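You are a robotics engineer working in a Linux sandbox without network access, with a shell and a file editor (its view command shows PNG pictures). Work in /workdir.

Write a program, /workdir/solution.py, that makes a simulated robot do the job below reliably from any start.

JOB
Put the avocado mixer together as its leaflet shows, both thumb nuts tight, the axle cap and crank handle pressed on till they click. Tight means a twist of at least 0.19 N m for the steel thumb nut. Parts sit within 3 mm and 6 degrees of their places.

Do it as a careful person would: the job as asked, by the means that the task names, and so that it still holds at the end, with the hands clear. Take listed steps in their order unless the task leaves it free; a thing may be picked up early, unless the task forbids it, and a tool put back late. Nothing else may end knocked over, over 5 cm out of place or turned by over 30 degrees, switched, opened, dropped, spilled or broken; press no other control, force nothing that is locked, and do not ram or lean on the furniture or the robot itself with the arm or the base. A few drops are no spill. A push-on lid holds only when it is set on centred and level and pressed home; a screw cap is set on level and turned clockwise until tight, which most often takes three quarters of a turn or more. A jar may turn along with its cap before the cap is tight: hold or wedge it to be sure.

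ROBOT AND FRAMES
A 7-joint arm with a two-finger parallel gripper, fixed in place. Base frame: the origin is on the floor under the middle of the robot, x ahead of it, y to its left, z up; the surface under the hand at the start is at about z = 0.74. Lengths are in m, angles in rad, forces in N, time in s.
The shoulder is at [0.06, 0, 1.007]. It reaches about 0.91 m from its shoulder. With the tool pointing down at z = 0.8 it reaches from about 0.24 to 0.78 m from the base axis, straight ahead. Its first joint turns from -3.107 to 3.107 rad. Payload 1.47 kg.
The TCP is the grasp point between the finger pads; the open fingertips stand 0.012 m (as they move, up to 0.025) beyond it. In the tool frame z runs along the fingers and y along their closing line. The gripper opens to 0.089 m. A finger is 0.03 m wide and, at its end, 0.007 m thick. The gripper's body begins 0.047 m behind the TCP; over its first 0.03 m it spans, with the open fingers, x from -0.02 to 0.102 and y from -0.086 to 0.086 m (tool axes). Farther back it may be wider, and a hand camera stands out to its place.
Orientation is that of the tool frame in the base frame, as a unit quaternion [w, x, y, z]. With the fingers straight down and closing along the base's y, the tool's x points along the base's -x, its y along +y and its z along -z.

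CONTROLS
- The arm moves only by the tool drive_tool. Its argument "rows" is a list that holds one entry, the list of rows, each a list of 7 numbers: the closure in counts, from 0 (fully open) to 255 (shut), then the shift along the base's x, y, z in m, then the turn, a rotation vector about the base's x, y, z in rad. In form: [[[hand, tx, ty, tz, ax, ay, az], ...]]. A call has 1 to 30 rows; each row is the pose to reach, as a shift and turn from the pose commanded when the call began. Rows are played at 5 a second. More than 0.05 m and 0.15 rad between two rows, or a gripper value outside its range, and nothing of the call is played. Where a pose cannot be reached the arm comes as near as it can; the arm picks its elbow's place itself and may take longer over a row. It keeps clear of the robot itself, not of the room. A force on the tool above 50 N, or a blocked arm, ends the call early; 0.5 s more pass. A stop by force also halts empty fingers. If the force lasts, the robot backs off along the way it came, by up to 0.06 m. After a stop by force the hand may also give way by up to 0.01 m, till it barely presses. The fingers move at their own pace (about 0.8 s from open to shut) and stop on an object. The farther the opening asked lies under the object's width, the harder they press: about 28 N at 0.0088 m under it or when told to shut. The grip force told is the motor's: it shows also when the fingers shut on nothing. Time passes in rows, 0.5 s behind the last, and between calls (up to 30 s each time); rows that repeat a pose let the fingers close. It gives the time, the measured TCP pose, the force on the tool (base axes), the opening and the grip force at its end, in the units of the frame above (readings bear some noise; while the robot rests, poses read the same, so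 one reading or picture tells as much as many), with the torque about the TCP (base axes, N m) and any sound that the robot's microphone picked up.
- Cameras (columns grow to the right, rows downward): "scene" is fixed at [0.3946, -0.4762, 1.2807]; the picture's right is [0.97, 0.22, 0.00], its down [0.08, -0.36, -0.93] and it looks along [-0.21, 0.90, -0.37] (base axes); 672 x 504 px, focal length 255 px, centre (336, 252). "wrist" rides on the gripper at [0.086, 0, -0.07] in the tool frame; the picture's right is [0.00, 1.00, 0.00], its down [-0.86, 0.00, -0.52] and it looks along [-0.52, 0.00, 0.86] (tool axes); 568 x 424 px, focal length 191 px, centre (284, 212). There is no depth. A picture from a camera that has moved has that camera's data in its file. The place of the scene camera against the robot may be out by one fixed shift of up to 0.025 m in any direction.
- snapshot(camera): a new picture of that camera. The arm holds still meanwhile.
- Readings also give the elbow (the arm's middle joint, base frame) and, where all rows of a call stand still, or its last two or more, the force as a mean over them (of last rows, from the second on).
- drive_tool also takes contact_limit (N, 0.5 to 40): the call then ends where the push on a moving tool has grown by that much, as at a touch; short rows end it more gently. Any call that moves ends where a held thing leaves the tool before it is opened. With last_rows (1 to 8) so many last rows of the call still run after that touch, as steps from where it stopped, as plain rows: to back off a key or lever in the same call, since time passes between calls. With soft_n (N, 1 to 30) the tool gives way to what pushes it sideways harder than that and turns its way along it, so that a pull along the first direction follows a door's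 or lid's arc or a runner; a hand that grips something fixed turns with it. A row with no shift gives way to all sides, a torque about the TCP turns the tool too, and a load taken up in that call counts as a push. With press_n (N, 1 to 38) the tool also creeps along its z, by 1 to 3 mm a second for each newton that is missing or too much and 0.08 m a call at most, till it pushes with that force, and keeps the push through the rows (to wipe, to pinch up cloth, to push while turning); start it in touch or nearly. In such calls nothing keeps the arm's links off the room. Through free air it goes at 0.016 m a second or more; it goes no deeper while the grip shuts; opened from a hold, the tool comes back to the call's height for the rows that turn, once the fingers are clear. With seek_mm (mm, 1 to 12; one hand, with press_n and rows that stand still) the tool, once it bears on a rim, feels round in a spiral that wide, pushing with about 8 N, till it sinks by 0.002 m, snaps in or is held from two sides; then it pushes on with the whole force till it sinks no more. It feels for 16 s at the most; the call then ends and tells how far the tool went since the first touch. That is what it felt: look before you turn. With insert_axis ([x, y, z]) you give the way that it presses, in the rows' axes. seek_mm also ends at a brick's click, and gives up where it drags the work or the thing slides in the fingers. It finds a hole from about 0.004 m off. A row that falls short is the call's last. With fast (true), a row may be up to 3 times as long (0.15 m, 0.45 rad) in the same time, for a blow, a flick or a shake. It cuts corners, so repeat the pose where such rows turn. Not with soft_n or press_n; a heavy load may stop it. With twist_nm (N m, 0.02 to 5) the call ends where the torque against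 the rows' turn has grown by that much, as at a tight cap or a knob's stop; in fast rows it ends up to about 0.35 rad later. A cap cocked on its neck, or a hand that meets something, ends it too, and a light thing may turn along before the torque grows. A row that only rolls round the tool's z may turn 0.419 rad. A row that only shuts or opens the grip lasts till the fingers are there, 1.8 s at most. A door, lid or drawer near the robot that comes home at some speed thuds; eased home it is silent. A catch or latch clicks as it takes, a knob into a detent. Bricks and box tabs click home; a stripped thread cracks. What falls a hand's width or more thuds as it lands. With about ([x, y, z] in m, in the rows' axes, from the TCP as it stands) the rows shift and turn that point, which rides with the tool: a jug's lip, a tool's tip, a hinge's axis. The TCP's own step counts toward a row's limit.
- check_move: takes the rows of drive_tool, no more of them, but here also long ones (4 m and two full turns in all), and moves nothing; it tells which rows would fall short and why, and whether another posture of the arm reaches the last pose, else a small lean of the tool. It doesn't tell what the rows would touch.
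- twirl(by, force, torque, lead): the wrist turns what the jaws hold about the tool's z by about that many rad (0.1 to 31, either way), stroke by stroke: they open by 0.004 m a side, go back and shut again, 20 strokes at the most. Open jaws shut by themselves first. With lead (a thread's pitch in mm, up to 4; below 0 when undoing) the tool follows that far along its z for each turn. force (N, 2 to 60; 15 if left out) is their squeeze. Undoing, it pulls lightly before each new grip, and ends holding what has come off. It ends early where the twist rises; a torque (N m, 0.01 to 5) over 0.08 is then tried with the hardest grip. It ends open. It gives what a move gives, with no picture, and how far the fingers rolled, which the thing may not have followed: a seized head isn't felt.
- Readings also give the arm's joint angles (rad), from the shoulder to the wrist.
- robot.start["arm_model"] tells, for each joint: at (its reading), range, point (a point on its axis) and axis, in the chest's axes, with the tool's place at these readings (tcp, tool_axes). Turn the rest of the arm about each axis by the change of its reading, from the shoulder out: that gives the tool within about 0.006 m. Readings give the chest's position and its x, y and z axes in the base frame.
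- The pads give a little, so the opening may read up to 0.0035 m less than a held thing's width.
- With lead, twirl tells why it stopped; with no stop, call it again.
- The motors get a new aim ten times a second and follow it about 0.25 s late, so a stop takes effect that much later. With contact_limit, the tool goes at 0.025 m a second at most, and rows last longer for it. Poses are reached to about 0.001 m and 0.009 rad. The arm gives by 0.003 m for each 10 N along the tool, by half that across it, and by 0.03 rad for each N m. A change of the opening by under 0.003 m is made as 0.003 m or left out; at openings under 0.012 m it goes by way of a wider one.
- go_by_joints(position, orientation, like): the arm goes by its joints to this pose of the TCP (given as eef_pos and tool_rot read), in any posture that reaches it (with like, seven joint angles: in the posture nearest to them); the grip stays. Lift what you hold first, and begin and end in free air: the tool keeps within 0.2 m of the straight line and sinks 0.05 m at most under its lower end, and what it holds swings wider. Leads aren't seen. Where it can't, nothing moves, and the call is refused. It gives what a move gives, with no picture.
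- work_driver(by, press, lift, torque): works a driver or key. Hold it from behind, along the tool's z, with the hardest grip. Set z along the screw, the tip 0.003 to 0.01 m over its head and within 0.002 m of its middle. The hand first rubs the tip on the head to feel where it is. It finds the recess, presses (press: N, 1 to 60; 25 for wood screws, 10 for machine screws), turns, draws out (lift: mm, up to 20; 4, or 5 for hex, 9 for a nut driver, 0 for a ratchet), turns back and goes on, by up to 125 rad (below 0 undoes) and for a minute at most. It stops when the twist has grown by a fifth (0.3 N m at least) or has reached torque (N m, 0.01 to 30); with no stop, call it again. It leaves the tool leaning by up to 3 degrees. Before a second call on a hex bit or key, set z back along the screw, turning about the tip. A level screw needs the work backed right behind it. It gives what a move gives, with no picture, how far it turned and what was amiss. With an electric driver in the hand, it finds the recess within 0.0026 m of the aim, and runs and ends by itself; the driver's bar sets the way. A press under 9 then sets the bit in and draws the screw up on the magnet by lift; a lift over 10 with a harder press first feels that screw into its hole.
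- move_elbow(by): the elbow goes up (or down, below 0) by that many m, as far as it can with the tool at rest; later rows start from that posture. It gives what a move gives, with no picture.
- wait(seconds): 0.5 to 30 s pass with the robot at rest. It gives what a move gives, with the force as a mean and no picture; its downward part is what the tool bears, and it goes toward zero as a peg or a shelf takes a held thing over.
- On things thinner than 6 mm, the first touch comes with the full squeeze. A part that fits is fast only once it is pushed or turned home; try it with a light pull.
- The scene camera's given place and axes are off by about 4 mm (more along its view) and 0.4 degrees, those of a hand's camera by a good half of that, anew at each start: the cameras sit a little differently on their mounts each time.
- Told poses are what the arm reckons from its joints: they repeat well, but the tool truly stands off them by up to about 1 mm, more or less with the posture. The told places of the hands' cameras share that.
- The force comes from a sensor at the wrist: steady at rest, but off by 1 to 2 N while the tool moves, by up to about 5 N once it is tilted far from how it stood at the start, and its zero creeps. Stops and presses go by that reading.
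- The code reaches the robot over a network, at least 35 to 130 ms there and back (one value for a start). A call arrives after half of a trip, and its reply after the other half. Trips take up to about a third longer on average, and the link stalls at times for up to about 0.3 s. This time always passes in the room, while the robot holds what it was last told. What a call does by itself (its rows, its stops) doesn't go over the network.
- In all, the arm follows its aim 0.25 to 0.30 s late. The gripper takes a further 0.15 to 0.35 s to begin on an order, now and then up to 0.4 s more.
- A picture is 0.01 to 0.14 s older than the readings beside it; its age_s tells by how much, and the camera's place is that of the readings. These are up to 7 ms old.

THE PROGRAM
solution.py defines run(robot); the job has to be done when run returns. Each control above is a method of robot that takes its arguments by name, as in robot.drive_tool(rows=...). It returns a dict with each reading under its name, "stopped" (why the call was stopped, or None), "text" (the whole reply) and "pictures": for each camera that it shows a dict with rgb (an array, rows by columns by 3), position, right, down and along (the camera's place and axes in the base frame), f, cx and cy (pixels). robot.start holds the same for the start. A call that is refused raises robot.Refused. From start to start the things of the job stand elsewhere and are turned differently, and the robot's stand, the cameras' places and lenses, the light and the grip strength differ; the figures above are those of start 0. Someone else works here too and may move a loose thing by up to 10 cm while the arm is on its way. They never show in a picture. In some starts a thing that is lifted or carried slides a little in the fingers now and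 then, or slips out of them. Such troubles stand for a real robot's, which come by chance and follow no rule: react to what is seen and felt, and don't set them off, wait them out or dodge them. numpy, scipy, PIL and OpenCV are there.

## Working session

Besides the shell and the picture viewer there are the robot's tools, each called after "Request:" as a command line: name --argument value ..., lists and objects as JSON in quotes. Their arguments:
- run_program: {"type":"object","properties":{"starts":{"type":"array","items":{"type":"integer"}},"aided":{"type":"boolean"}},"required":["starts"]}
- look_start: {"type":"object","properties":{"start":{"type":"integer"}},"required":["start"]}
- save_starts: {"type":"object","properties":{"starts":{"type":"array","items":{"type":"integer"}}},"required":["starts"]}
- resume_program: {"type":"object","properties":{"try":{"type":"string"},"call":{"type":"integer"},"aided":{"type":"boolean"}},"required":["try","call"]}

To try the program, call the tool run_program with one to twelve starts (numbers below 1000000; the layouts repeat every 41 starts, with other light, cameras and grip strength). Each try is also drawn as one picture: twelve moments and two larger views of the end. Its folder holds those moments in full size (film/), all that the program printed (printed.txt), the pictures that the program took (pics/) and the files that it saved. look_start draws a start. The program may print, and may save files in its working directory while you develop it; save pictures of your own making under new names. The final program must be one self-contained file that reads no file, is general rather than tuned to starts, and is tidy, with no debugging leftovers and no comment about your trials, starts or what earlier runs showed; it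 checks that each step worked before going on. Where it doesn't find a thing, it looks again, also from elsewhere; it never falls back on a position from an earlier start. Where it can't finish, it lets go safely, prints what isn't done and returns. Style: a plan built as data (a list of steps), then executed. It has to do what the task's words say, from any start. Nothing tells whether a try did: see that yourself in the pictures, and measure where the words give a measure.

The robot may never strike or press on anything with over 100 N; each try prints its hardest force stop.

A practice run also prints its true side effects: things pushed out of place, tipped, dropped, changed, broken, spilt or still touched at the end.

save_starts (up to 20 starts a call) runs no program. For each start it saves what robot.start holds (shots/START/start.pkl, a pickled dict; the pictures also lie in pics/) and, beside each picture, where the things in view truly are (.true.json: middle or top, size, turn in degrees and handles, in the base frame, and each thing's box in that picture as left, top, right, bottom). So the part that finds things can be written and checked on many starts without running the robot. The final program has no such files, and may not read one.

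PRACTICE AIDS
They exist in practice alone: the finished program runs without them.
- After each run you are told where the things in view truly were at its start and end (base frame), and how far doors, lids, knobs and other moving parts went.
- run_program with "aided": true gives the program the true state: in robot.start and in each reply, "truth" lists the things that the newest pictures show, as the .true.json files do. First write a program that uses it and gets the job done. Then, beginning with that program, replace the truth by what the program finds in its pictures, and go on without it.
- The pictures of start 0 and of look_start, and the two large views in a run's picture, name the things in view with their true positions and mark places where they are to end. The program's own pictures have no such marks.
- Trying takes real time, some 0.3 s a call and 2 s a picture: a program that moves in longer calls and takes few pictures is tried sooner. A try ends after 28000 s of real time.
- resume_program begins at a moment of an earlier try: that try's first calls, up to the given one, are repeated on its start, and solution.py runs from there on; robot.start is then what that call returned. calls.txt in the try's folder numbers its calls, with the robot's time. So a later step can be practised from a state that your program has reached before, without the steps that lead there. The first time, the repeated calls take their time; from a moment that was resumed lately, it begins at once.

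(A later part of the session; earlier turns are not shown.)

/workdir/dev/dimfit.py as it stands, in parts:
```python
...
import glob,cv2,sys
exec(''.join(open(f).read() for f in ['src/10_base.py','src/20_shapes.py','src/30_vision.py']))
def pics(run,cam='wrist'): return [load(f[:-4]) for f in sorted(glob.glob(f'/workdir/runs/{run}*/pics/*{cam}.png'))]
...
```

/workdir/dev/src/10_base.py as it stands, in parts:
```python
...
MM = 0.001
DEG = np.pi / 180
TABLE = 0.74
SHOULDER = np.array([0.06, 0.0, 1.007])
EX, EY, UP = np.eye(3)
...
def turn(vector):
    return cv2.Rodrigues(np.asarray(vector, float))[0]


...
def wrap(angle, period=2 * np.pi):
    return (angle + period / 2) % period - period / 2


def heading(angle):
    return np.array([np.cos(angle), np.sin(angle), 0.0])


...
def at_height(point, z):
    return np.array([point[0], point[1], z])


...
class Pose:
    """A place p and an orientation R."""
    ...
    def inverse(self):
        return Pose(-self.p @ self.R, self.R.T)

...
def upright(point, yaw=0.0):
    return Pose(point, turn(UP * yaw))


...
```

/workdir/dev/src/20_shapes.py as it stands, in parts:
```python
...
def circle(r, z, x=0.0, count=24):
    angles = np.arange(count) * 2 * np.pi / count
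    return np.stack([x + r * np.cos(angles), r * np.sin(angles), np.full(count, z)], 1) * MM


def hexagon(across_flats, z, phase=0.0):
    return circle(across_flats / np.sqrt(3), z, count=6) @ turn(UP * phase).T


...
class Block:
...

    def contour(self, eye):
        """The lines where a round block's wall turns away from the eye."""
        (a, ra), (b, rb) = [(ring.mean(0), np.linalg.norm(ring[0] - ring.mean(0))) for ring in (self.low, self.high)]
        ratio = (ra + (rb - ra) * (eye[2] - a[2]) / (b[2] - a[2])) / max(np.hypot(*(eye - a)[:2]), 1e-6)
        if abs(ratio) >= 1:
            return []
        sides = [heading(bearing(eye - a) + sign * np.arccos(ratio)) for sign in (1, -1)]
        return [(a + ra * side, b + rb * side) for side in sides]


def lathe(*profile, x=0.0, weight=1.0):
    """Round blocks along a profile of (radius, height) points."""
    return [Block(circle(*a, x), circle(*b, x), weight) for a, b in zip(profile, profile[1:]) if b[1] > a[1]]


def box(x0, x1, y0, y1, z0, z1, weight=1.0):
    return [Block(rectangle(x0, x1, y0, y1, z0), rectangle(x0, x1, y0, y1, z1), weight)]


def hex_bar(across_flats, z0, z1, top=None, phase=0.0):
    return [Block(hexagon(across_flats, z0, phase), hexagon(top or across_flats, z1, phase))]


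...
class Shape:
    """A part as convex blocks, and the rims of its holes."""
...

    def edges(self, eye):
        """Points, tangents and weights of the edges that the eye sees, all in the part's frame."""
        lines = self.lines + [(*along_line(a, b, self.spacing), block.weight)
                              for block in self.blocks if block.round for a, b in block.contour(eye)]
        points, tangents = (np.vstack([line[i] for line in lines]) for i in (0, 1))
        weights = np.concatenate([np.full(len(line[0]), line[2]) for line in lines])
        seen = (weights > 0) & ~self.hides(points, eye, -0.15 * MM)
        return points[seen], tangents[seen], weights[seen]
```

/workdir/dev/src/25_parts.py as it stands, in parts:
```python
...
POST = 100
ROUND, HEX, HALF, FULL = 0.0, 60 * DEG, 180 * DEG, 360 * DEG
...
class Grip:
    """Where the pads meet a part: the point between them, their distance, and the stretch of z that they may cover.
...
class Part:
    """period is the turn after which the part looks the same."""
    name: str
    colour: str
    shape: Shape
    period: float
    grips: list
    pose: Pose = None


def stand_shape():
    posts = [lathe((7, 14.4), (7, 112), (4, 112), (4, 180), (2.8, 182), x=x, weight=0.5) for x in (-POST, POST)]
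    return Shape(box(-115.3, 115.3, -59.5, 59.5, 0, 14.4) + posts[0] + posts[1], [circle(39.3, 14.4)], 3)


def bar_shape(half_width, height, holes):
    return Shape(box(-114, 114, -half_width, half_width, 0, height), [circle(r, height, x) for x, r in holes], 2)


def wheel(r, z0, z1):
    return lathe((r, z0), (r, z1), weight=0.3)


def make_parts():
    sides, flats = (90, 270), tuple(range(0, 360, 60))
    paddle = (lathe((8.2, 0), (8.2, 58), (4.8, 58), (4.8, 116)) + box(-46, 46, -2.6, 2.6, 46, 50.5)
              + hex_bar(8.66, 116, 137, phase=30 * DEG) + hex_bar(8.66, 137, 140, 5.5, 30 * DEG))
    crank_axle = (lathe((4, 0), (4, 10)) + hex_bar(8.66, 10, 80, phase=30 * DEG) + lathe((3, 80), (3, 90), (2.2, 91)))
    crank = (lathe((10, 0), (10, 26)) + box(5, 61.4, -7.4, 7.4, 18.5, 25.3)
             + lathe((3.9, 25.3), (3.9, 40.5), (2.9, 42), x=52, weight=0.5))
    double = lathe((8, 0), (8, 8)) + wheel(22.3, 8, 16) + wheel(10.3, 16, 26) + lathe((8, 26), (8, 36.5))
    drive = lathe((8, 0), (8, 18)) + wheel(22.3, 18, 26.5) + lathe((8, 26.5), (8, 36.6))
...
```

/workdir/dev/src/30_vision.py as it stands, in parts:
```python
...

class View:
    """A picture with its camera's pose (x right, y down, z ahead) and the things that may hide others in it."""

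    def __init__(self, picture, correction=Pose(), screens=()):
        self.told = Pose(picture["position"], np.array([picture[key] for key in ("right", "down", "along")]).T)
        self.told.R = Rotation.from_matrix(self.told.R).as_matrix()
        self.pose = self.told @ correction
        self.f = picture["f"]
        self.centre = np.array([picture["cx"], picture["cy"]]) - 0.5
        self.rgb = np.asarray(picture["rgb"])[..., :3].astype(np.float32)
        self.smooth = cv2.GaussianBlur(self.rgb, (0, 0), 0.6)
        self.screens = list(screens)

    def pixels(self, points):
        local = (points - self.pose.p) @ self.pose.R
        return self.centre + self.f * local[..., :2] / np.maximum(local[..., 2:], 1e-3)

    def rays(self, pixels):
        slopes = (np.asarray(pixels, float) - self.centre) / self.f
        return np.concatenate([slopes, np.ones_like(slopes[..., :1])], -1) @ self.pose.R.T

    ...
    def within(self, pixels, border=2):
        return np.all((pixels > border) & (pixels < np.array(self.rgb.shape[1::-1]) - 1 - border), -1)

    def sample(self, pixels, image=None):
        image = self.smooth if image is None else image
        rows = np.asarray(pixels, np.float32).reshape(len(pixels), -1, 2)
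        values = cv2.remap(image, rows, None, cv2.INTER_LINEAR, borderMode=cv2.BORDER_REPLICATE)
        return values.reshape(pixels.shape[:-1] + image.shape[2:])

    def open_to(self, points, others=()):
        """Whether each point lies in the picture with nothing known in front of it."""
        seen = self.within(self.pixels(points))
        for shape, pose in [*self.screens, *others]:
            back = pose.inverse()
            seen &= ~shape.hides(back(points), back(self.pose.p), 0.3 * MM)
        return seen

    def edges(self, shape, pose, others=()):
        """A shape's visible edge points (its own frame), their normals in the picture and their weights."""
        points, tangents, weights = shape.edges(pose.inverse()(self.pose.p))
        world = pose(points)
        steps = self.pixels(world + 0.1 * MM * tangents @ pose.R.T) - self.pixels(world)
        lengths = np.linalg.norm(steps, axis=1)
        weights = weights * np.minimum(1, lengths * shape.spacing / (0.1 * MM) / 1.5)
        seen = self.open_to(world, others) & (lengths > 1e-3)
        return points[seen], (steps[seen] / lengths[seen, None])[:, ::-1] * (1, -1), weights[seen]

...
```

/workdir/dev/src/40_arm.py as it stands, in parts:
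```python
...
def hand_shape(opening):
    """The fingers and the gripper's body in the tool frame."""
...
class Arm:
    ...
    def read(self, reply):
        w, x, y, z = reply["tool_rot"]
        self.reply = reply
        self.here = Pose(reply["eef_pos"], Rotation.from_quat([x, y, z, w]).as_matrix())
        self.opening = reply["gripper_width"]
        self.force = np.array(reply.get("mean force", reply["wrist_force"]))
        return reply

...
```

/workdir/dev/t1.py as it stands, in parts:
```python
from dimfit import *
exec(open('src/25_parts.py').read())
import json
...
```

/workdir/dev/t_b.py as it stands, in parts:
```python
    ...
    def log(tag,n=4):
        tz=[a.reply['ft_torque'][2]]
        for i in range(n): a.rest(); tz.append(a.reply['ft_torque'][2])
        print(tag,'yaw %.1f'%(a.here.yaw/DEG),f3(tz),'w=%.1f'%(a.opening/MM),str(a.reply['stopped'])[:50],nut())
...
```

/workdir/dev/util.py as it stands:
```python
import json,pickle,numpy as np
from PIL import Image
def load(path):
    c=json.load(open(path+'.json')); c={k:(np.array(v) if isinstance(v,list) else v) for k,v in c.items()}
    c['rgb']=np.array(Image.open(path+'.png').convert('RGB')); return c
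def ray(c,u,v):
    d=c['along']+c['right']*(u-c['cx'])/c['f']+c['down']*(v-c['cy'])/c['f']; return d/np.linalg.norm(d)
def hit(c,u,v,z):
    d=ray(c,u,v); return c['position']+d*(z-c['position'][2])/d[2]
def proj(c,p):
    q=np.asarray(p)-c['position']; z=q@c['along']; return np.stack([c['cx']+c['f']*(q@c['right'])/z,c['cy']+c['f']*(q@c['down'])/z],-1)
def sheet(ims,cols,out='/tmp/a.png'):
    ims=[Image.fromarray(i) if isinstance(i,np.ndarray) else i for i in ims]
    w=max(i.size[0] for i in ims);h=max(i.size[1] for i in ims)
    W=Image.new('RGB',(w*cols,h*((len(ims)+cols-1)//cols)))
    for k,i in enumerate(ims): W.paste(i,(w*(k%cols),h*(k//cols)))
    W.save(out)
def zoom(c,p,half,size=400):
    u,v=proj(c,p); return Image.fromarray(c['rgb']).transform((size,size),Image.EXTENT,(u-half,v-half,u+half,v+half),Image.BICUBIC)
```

View /tmp/a.png

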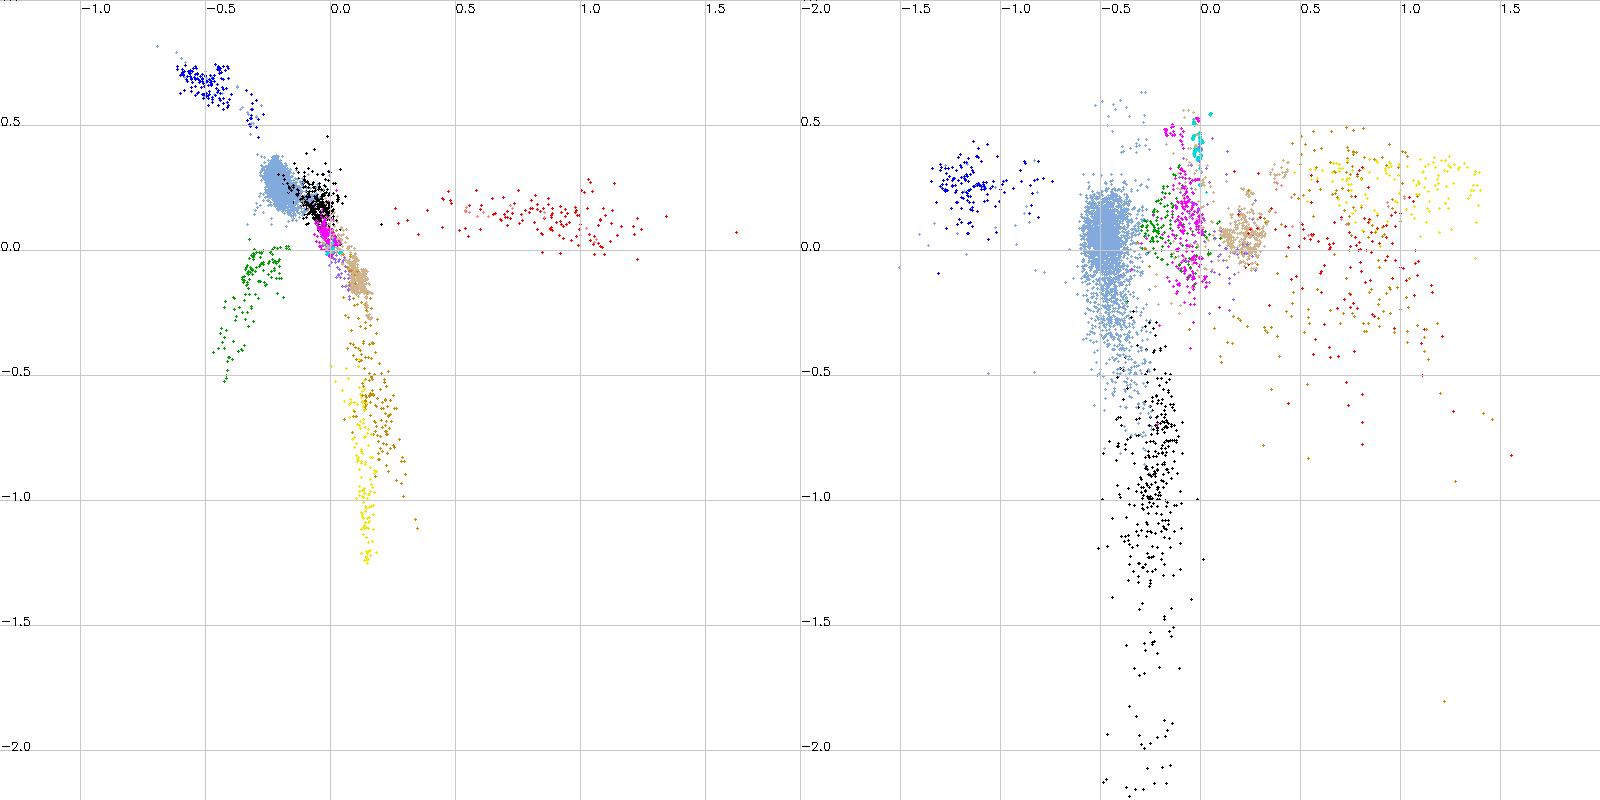

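```bash
cd /workdir/dev; python - <<'E'
s=open('src/20_shapes.py').read()
s=s.replace('''    def contour(self, eye):''','''    def distance(self, points):
        """About how far each point lies outside the block."""
        return (points @ self.normals.T - self.offsets).max(1)

    def contour(self, eye):''')
s=s.replace('''    def edges(self, eye):
        """Points''','''    def distance(self, points):
        return np.min([block.distance(points) for block in self.blocks], 0)

    def edges(self, eye):
        """Points''')
open('src/20_shapes.py','w').write(s)
s=open('src/30_vision.py').read()
s=s.replace('''class View:
''','''def ramp(values, none, full):
    return np.clip((values - none) / (full - none), 0, 1)


def colour_maps(rgb):
    """How much each pixel looks like each of the colours that matter, with the blue table as the standard."""
    r, g, b = np.log(rgb + 6).transpose(2, 0, 1)
    x, y, light = r - g, b - g, np.maximum(np.maximum(r, g), b)
    bluish = (x - y < -0.28) & (x - y > -0.7) & (y > 0.1) & (b > np.log(80))
    if bluish.mean() > 0.02:
        x, y = x - np.median(x[bluish]) - 0.2, y - np.median(y[bluish]) + 0.27
    light = light - (np.median(light[bluish]) if bluish.mean() > 0.02 else np.log(160))
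    warm = x - y
    green = ramp(x, -0.08, -0.18) * ramp(y, 0.12, 0.03)
    plain = ramp(warm, -0.34, -0.22) * (1 - green)
    maps = {
        "table": ramp(warm, -0.22, -0.32) * ramp(warm, -0.78, -0.66) * ramp(light, -0.85, -0.6) * ramp(y, 0.06, 0.14),
        "green": green,
        "blue": ramp(warm, -0.62, -0.8),
        "yellow": ramp(y, -0.2, -0.4) * ramp(x, -0.15, -0.05) * ramp(x, 0.5, 0.35),
        "red": ramp(x, 0.2, 0.45) * ramp(y, -0.3, -0.1),
        "brown": ramp(x, 0.03, 0.15) * ramp(x, 0.9, 0.6) * ramp(y, -0.45, -0.3) * ramp(light, 0.05, -0.15),
        "black": ramp(light, -0.35, -0.65) * ramp(np.abs(warm + 0.15), 0.45, 0.3),
        "steel": plain * ramp(warm, 0.15, 0.06) * ramp(light, -0.7, -0.45),
        "cream": plain * ramp(warm, 0.45, 0.3) * ramp(light, -0.5, -0.25),
        "wood": ramp(warm, -0.02, 0.1) * ramp(warm, 0.75, 0.55) * ramp(light, -0.6, -0.35) * (1 - green),
    }
    return {name: (255 * share).astype(np.uint8) for name, share in maps.items()}


class View:
''')
s=s.replace('''        self.screens = list(screens)
''','''        self.screens = list(screens)
        self.colours = colour_maps(self.smooth)
        self.clear = np.ones(self.rgb.shape[:2], np.uint8)
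        for shape, pose in screens:
            for block in shape.blocks:
                outline = self.pixels(pose(np.vstack([block.low, block.high]))).clip(-5000, 5000)
                cv2.fillConvexPoly(self.clear, cv2.convexHull(outline.astype(np.int32)), 0)
        self.clear[[0, -1]] = self.clear[:, [0, -1]] = 0
''')
s=s.replace('''        seen = self.within(self.pixels(points))
        for shape, pose in [*self.screens, *others]:
''','''        seen = self.sample(self.pixels(points), self.clear) > 0
        for shape, pose in others:
''')
s=s.replace("        self.screens = list(screens)\n","")
s=s.replace('''    def __init__(self, picture, correction=Pose(), screens=()):''','''    def __init__(self, picture, correction=Pose(), screens=()):''')
s=s.replace('''        points, tangents, weights = shape.edges(pose.inverse()(self.pose.p))
        world = pose(points)
''','''        points, tangents, weights = shape.edges(pose.inverse()(self.pose.p))
        if not len(points):
            return points, points[:, :2], weights
        world = pose(points)
''')
open('src/30_vision.py','w').write(s)

s=open('src/25_parts.py').read()
s=s.replace('''    """period is the turn after which the part looks the same."""''','''    """period is the turn after which the part looks the same; rests lists the (roll, pitch) in deg at which it can lie."""''')
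s=s.replace('''    grips: list
''','''    grips: list
    rests: tuple = ((0, 0),)
''')
a=s.index('def make_parts')
s=s[:a]+'''def leaning(*pitches):
    return tuple((0, pitch) for pitch in pitches)


def make_parts():
    sides, flats = (90, 270), tuple(range(0, 360, 60))
    bowl = Shape(lathe((39, 0), (56, 38), (58, 76)), [circle(55.1, 76)], 3)
    paddle = Shape(lathe((8.2, 0), (8.2, 58), (4.8, 58), (4.8, 116)) + box(-46, 46, -2.6, 2.6, 46, 50.5)
                   + hex_bar(8.66, 116, 137, phase=30 * DEG) + hex_bar(8.66, 137, 140, 5.5, 30 * DEG))
    guard = Shape(lathe((13, 0), (13, 23)), [circle(6.1, 23), circle(6.1, 0), circle(60, 8)])
    deck = bar_shape(22, 12, [(-POST, 4.4), (0, 8.3), (32, 4.2), (64, 4.2), (POST, 4.4)])
    plate = bar_shape(17, 6, [(-POST, 4.4), (32, 4.6), (64, 5.5), (POST, 4.4)])
    bushing = bored(lathe((8, 0), (8, 10), (11, 10), (11, 18)), circle, 5.1)
    short_axle = Shape(lathe((3, 0), (4, 1), (4, 52), (3, 53)), [], 1)
    crank_axle = Shape(lathe((4, 0), (4, 10)) + hex_bar(8.66, 10, 80, phase=30 * DEG) + lathe((3, 80), (3, 90), (2.2, 91)), [], 1)
    small = bored(wheel(10.3, 0, 8) + lathe((8, 8), (8, 21)), hexagon, 9.1)
    double = bored(lathe((8, 0), (8, 8)) + wheel(22.3, 8, 16) + wheel(10.3, 16, 26) + lathe((8, 26), (8, 36.5)), circle, 4.1)
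    drive = bored(lathe((8, 0), (8, 18)) + wheel(22.3, 18, 26) + lathe((8, 26), (8, 36.5)), hexagon, 9.1)
    sleeve = bored(lathe((8.5, 0), (8.5, 38)), circle, 5.06)
    nut = bored(lathe((8.9, 0), (8.9, 4.5), (13, 4.5), (13, 13.3)), circle, 4.1)
    crank = Shape(lathe((10, 0), (10, 26)) + box(5, 61.4, -7.4, 7.4, 18.5, 25.3)
                  + lathe((3.9, 25.3), (3.9, 40.5), (2.9, 42), x=52, weight=0.5), [hexagon(9, 26), hexagon(9, 0)], 1)
    handle = Shape(lathe((9.9, 0), (12.8, 34), (8.7, 40)), [circle(4.1, 0)], 1)
    cap = Shape(lathe((9, 0), (9, 12.7), (7.15, 15.4)), [circle(3.1, 0)], 1)
    parts = [
        Part("stand", "green", stand_shape(), HALF, []),
        Part("gear deck", "green", deck, FULL, [Grip((0, 0, 7), 44, 2, sides)]),
        Part("top plate", "steel", plate, FULL, [Grip((0, 0, 3), 34, -2, sides)]),
        Part("bowl", "cream", bowl, ROUND, [Grip((56.2, 0, 68), 3, 54, (0, 180))]),
        Part("splash guard", "green", guard, ROUND, [Grip((0, 0, 16), 26, 10)]),
        Part("axle block", "wood", Shape(box(-42, 42, -18, 18, 0, 15), spacing=2), HALF, []),
        Part("paddle", "steel", paddle, HALF, [Grip((0, 0, 127), 8.66, 114, flats)], ((0, 0), (92, 0))),
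        Part("double gear", "yellow", double, ROUND, [Grip((0, 0, 32), 16, 27.5)], leaning(0, 31, 50, 123, 180)),
        Part("drive gear", "blue", drive, HEX, [Grip((0, 0, 32), 16, 27.5)], leaning(0, 30, 53, 143, 180)),
        Part("crank arm", "black", crank, FULL, [Grip((0, 0, 17), 20, 8, sides)], ((0, 19), (0, 0), (90, 0), (-90, 0), (180, -17))),
        Part("small gear", "red", small, HEX, [Grip((0, 0, 16), 16, 10)], leaning(0, 95, 180)),
        Part("bushing", "yellow", bushing, ROUND, [Grip((0, 0, 14), 22, 11.5)], leaning(0, 85, 180)),
        Part("handle", "brown", handle, ROUND, [Grip((0, 0, 32), 25.6, 22)], leaning(0, 85, 180)),
        Part("cap", "red", cap, ROUND, [Grip((0, 0, 8), 18, 2.5)], leaning(0, 90, 180)),
        Part("first sleeve", "black", sleeve, ROUND, [Grip((0, 0, 33), 17, 28)], leaning(0, 90)),
        Part("second sleeve", "black", sleeve, ROUND, [Grip((0, 0, 33), 17, 28)], leaning(0, 90)),
        Part("first nut", "steel", nut, ROUND, [Grip((0, 0, 9), 26, 2.5)], leaning(0, 90, 180)),
        Part("second nut", "steel", nut, ROUND, [Grip((0, 0, 9), 26, 2.5)], leaning(0, 90, 180)),
        Part("crank axle", "steel", crank_axle, HEX, [Grip((0, 0, 71), 8.66, 60, flats)], leaning(0, 90)),
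        Part("short axle", "steel", short_axle, ROUND, [Grip((0, 0, 44), 8, 33)], leaning(0, 90)),
    ]
    return {part.name: part for part in parts}
'''
s=s.replace('''def wheel(r, z0, z1):''','''def bored(blocks, outline, size):
    """A shape with a hole through it along z."""
    return Shape(blocks, [outline(size, 0), outline(size, blocks[-1].high[0, 2] / MM)], 1)


def wheel(r, z0, z1):''')
open('src/25_parts.py','w').write(s)
E
cat > src/35_finder.py <<'E'


# ---------------------------------------------------------------- finding parts

def colour_share(views, colour, points):
    """How much the views that see each point show that colour there, the nearer ones counting for more."""
    total, count = np.zeros(points.shape[:-1], np.float32), np.full(points.shape[:-1], 1e-9, np.float32)
    for view in views:
        pixels = view.pixels(points)
        weight = view.sample(pixels, view.clear) / np.square(points - view.pose.p).sum(-1)
        total += weight * view.sample(pixels, view.colours[colour]) / 255
        count += weight
    return total / count


def probes(shape, rotation, step):
    """For a shape that lies so turned on the level zero: its pose, points inside it and points just beside it."""
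    corners = shape.corners @ rotation.T
    low, high = corners.min(0), corners.max(0)
    ticks = [np.arange(low[i] - 3 * step, high[i] + 3 * step, step / 2) for i in (0, 1)]
    levels = low[2] + np.arange(1, max(2, round((high[2] - low[2]) / step) + 1)) * step - step / 2
    lattice = np.stack(np.meshgrid(*ticks, levels, indexing="ij"), -1)
    distance = shape.distance(lattice.reshape(-1, 3) @ rotation).reshape(lattice.shape[:-1])
    beside = (distance > 0.8 * step) & (distance < 2.2 * step) & (distance.min(2, keepdims=True) > 0.8 * step)
    inside = lattice[distance < max(-0.3 * step, distance.min() / 2)]
    anchor = at_height(inside[np.argmin(np.linalg.norm(inside - np.median(inside, 0), axis=1))], low[2])
    chance = np.random.default_rng(0)
    return Pose(-anchor, rotation), *(chance.permutation(points)[:90] - anchor for points in (inside, lattice[beside]))


def guesses(part, views, centre, reach, bases, step, allowed=None):
    """Rough poses of a part within reach of a point, the likeliest first, by where the views show its colour."""
    layouts = [probes(part.shape, turn(EY * pitch * DEG) @ turn(EX * roll * DEG), step) for roll, pitch in part.rests]
    everything = np.vstack([points for _, *both in layouts for points in both])
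    margin = int(np.hypot(*everything[:, :2].T).max() / step) + 2
    side = 2 * (int(reach / step) + margin) + 1
    offsets = (np.stack(np.meshgrid(np.arange(side), np.arange(side), [0], indexing="ij"), -1)[:, :, 0] - side // 2) * step
    places = at_height(centre, min(bases)) + offsets * (1, 1, 0)
    depth = int((everything[:, 2].max() + max(bases) - min(bases)) / step) + 2
    volume = np.stack([colour_share(views, part.colour, places + UP * (k + 0.5) * step) for k in range(depth)])
    searched = np.hypot(offsets[..., 0], offsets[..., 1]) <= reach
    if allowed:
        searched &= allowed(places)
    found = []
    for (rest, inside, beside), base in itertools.product(layouts, bases):
        lift = round((base - min(bases)) / step)
        axial = inside[np.argmin(np.hypot(*inside[:, :2].T))]
        cells = np.flatnonzero(searched & (volume[lift + int(axial[2] / step)] > 0.25))
        if not len(cells):
            continue
        span = FULL if 0.1 < rest.tilt < 3 or part.period > HEX else 1e-3
        for yaw in np.arange(0, span, min(15 * DEG, 1.5 * step / part.shape.size)):
            shares = []
            for points in (inside, beside):
                i, j, k = np.round(points @ turn(UP * yaw).T / step - (0, 0, 0.5)).astype(int).T
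                shares.append(volume.ravel()[cells[:, None] + ((k + lift) * side + i) * side + j].mean(1))
            scores = shares[0] - shares[1]
            for _ in range(4):
                best = np.argmax(scores)
                spots = places.reshape(-1, 3)[cells]
                found.append((float(scores[best]), upright(at_height(spots[best], base), yaw) @ rest))
                scores[np.linalg.norm(spots - spots[best], axis=1) < 0.02] = -1
    return sorted(found, key=lambda entry: -entry[0])


def alike(part, a, b, distance, angle):
    """Whether two poses of a part are about the same, its symmetry aside."""
    between = a.inverse() @ b
    return (np.linalg.norm(a(part.shape.middle) - b(part.shape.middle)) < distance and between.tilt < angle
            and (part.period <= HEX or abs(wrap(between.yaw, part.period)) < angle))


def distinct(part, ranked, count):
    kept = []
    for score, pose in ranked:
        if len(kept) == count or score < 0.4 * ranked[0][0]:
            break
        if not any(alike(part, pose, other, 0.5 * part.shape.size, 25 * DEG) for _, other in kept):
            kept.append((score, pose))
    return kept


def best_views(views, point, count):
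    seeing = [view for view in views if view.open_to(point[None])[0]]
    return sorted(seeing, key=lambda view: np.linalg.norm(view.pose.p - point))[:count]
E
cat > tf.py <<'E'
from util import *
import glob,cv2,sys,time
exec(''.join(open(f).read() for f in sorted(glob.glob('src/*.py'))))
from dimfit import overlay
MOUNT=Pose((.086,0,-.07),Rotation.from_matrix(np.array([[0,1,0],[-.857,0,-.515],[-.515,0,.857]]).T).as_matrix())
def views(run,op=.0888):
    V=[]
    for f in sorted(glob.glob(f'../runs/{run}/pics/*wrist.png')):
        p=load(f[:-4]); t=View(p).told@MOUNT.inverse(); V.append(View(p,Pose(),[(hand_shape(op),t)]))
    return V
TN={'stand':'mixer stand','bowl':'mixer bowl','paddle':'mashing paddle','bushing':'brass bushing','first sleeve':'spacer sleeve','second sleeve':'spacer sleeve','first nut':'steel thumb nut','second nut':'steel thumb nut','cap':'axle cap','handle':'crank handle'}
def centre(part,pose):
    c=pose(part.shape.corners); return (c.min(0)+c.max(0))/2
if __name__=='__main__':
  for s in map(int,sys.argv[1:]):
    T=pickle.load(open(f'../runs/009_start{s}/truth.pkl','rb')); V=views(f'009_start{s}'); P=make_parts()
    for part in P.values():
        if 'second' in part.name: continue
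        t0=time.time(); step=np.clip(part.shape.size/12,.003,.006) if 'axle' not in part.name and part.name!='paddle' else .003
        G=distinct(part,guesses(part,V,SHOULDER+.45*heading(55*DEG),.6,(TABLE,TABLE+.012),step),8)
        tr=[np.array(t['centre']) for t in T if t['name']==TN.get(part.name,part.name)]
        print(s,part.name.ljust(13),'%.1fs'%(time.time()-t0),' '.join('%.2f%s'%(sc,'*%d'%(po.tilt/DEG) if any(np.linalg.norm((centre(part,po)-c)[:2])<.012 for c in tr) else '') for sc,po in G),'' if tr else 'no truth')
E
python tf.py 2 16
```

```text
2 stand         1.8s 0.86*0 0.59 0.53 0.49 0.48 0.47 0.47 0.43 
2 gear deck     0.4s 0.89*0 0.88*0 0.70 0.70 0.53 0.52 0.49 0.46 
2 top plate     1.7s 0.73*0 0.73*0 0.60 0.59 0.54 0.51 0.50 0.48 
2 bowl          1.0s 0.51*0 0.45 0.43 0.43 
2 splash guard  1.6s 0.70*0 0.67*0 0.44 0.43 0.41 0.38 0.36 0.35 
2 axle block    8.9s 0.79 0.66 0.61 0.57 0.56 0.55 0.55 0.55 no truth
2 paddle        34.0s 0.59 0.58 0.56 0.56 0.53 0.53 0.53 0.52 
2 double gear   3.4s 0.85*30 0.84*31 0.82*0 0.80*30 0.79*30 0.77*30 0.74*180 0.74*123 
2 drive gear    3.0s 0.86*30 0.85*143 0.83*29 0.82*29 0.82*52 0.81*143 0.81*29 0.81*29 
2 crank arm     15.2s 0.62 0.61 0.60 0.60 0.59 0.59 0.59 0.59 
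2 small gear    1.1s 0.85 0.84 0.84 0.84 0.83 0.83 0.82*95 0.82*95 
2 bushing       1.4s 0.69*85 0.69*85 0.67*85 0.67*85 0.67*85 0.67*85 0.66*85 0.66*85 
2 handle        4.2s 0.76 0.76 0.73 0.67 0.67 0.64 0.63 0.62 no truth
2 cap           1.4s 0.88 0.87 0.87 0.87 0.86 0.85 0.85 0.85 no truth
2 first sleeve  5.3s 0.60*0 0.57 0.56*0 0.55*90 0.53 0.52 0.52 0.51*90 
2 first nut     2.9s 0.85 0.83*180 0.83 0.82*0 0.81*0 0.77 0.75*180 0.69 
2 crank axle    9.2s 0.58 0.55 0.53 0.52 0.52 0.52 0.51 0.51 
2 short axle    6.5s 0.63 0.61 0.61 0.61 0.57 0.57 0.56 0.55 
16 stand         2.6s 0.87*0 0.61 0.56 0.47 0.45 0.44 0.44 0.43 
16 gear deck     0.5s 0.89*0 0.86*0 0.74 0.63 0.62 0.59 0.58 0.54 
16 top plate     2.7s 0.76*0 0.75*0 0.57 0.57 0.56 0.54 0.54 0.50 
16 bowl          0.6s 0.63*0 0.54 0.43 
16 splash guard  1.9s 0.72*0 0.62*0 0.43 0.41 0.40 0.40 0.39 0.38 
16 axle block    3.6s 0.75 0.59 0.56 0.55 0.54 0.52 0.52 0.51 no truth
16 paddle        39.9s 0.60 0.58 0.56 0.55 0.54 0.54 0.54 0.54 
16 double gear   3.9s 0.79*30 0.71*30 0.69*122 0.68*123 0.67*123 0.66*50 0.65*123 0.64*180 
16 drive gear    2.7s 0.86*29 0.83*29 0.81*143 0.78*142 0.78*143 0.77*30 0.75*30 0.74*29 
16 crank arm     22.4s 0.81*18 0.71*18 0.70*162 0.70*162 0.64*90 0.62 0.60 0.58 
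16 small gear    1.9s 0.71 0.70 0.69 0.69 0.69 0.68 0.68 0.68 
16 bushing       1.7s 0.80*85 0.78*85 0.77*85 0.77*85 0.76*85 0.75*85 0.75*85 0.74*85 
16 handle        5.7s 0.81 0.79 0.68 0.67 0.66 0.66 0.61 0.59 no truth
16 cap           2.1s 0.78*90 0.75*90 0.75*90 0.74*180 0.74*90 0.74*90 0.73*90 0.73*0 
16 first sleeve  6.6s 0.70 0.68 0.62 0.61 0.59 0.58 0.58 0.55 
16 first nut     5.1s 0.84*0 0.82*0 0.79*180 0.78*180 0.77*180 0.77*180 0.68*0 0.65*0 
16 crank axle    14.8s 0.65 0.63 0.60 0.60 0.60 0.57 0.56 0.55 
16 short axle    10.8s 0.65 0.64 0.64 0.64 0.63 0.63 0.60 0.59 
```

```bash
cd /workdir; ls -la . dev dev/src runs; wc -l dev/src/*.py dev/*.py; nproc; free -g
```

```text
.:
total 64
drwxr-xr-x  7 agent agent  4096 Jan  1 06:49 .
drwxr-xr-x 22 root  root   4096 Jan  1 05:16 ..
drwxr-xr-x  3 agent agent  4096 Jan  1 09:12 dev
drwxr-xr-x  2 agent agent  4096 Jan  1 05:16 pics
drwxr-xr-x 25 agent agent  4096 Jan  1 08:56 runs
drwxr-xr-x 22 agent agent  4096 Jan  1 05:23 shots
-rw-r--r--  1 agent agent 31738 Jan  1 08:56 solution.py
drwxr-xr-x  3 agent agent  4096 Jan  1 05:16 start0

dev:
total 80
drwxr-xr-x 3 agent agent 4096 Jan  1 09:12 .
drwxr-xr-x 7 agent agent 4096 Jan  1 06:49 ..
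-rw-r--r-- 1 agent agent  268 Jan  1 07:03 build.py
-rw-r--r-- 1 agent agent  204 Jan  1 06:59 cal0.pkl
-rw-r--r-- 1 agent agent 2578 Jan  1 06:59 d1.py
-rw-r--r-- 1 agent agent 2963 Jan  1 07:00 d2.py
-rw-r--r-- 1 agent agent 4250 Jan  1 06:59 dimfit.py
-rw-r--r-- 1 agent agent 1363 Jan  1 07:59 lay.py
-rw-r--r-- 1 agent agent  891 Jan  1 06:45 leaf.py
-rw-r--r-- 1 agent agent 2392 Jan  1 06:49 m1.py
-rw-r--r-- 1 agent agent 1118 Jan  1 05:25 motion0.py
drwxr-xr-x 2 agent agent 4096 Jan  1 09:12 src
-rw-r--r-- 1 agent agent 2434 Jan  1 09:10 t1.py
-rw-r--r-- 1 agent agent  939 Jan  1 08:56 t_b.py
-rw-r--r-- 1 agent agent 8143 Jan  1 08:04 t_mech.py
-rw-r--r-- 1 agent agent  668 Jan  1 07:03 t_survey.py
-rw-r--r-- 1 agent agent 1586 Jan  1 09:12 tf.py
-rw-r--r-- 1 agent agent 1087 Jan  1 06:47 util.py

dev/src:
total 60
drwxr-xr-x 2 agent agent  4096 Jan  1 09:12 .
drwxr-xr-x 3 agent agent  4096 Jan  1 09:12 ..
-rw-r--r-- 1 agent agent  3086 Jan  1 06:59 10_base.py
-rw-r--r-- 1 agent agent  5271 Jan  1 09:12 20_shapes.py
-rw-r--r-- 1 agent agent  5213 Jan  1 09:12 25_parts.py
-rw-r--r-- 1 agent agent 10568 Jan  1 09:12 30_vision.py
-rw-r--r-- 1 agent agent  4672 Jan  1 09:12 35_finder.py
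-rw-r--r-- 1 agent agent  6878 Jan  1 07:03 40_arm.py
-rw-r--r-- 1 agent agent  2739 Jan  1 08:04 45_relief.py

runs:
total 100
drwxr-xr-x 25 agent agent 4096 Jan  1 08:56 .
drwxr-xr-x  7 agent agent 4096 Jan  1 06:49 ..
drwxr-xr-x  3 agent agent 4096 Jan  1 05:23 002_start1
drwxr-xr-x  4 agent agent 4096 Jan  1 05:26 003_start0
drwxr-xr-x  4 agent agent 4096 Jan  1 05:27 004_start0
drwxr-xr-x  4 agent agent 4096 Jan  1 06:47 005_start0
drwxr-xr-x  4 agent agent 4096 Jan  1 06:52 006_start0
drwxr-xr-x  4 agent agent 4096 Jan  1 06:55 007_start0
drwxr-xr-x  4 agent agent 4096 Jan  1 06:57 008_start0
drwxr-xr-x  4 agent agent 4096 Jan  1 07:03 009_start1
drwxr-xr-x  4 agent agent 4096 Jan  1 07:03 009_start11
drwxr-xr-x  4 agent agent 4096 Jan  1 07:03 009_start16
drwxr-xr-x  4 agent agent 4096 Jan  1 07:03 009_start2
drwxr-xr-x  4 agent agent 4096 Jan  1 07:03 009_start3
drwxr-xr-x  4 agent agent 4096 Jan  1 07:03 009_start4
drwxr-xr-x  4 agent agent 4096 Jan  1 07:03 009_start5
drwxr-xr-x  4 agent agent 4096 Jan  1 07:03 009_start8
drwxr-xr-x  4 agent agent 4096 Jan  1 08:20 010_start0
drwxr-xr-x  3 agent agent 4096 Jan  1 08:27 011_start0
drwxr-xr-x  3 agent agent 4096 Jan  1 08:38 012_start0
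drwxr-xr-x  4 agent agent 4096 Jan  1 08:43 013_start0
drwxr-xr-x  4 agent agent 4096 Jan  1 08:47 014_start0
drwxr-xr-x  3 agent agent 4096 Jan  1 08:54 015_start0
drwxr-xr-x  3 agent agent 4096 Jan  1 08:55 016_start0
drwxr-xr-x  4 agent agent 4096 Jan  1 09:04 017_start0
  120 dev/src/10_base.py
  116 dev/src/20_shapes.py
   95 dev/src/25_parts.py
  204 dev/src/30_vision.py
   85 dev/src/35_finder.py
  160 dev/src/40_arm.py
   62 dev/src/45_relief.py
    6 dev/build.py
   32 dev/d1.py
   39 dev/d2.py
   61 dev/dimfit.py
   22 dev/lay.py
   21 dev/leaf.py
   41 dev/m1.py
   21 dev/motion0.py
   29 dev/t1.py
   16 dev/t_b.py
  102 dev/t_mech.py
   13 dev/t_survey.py
   22 dev/tf.py
   19 dev/util.py
 1286 total
2
               total        used        free      shared  buff/cache   available
Mem:               3           0           3           0           0           3
Swap:              0           0           0
```

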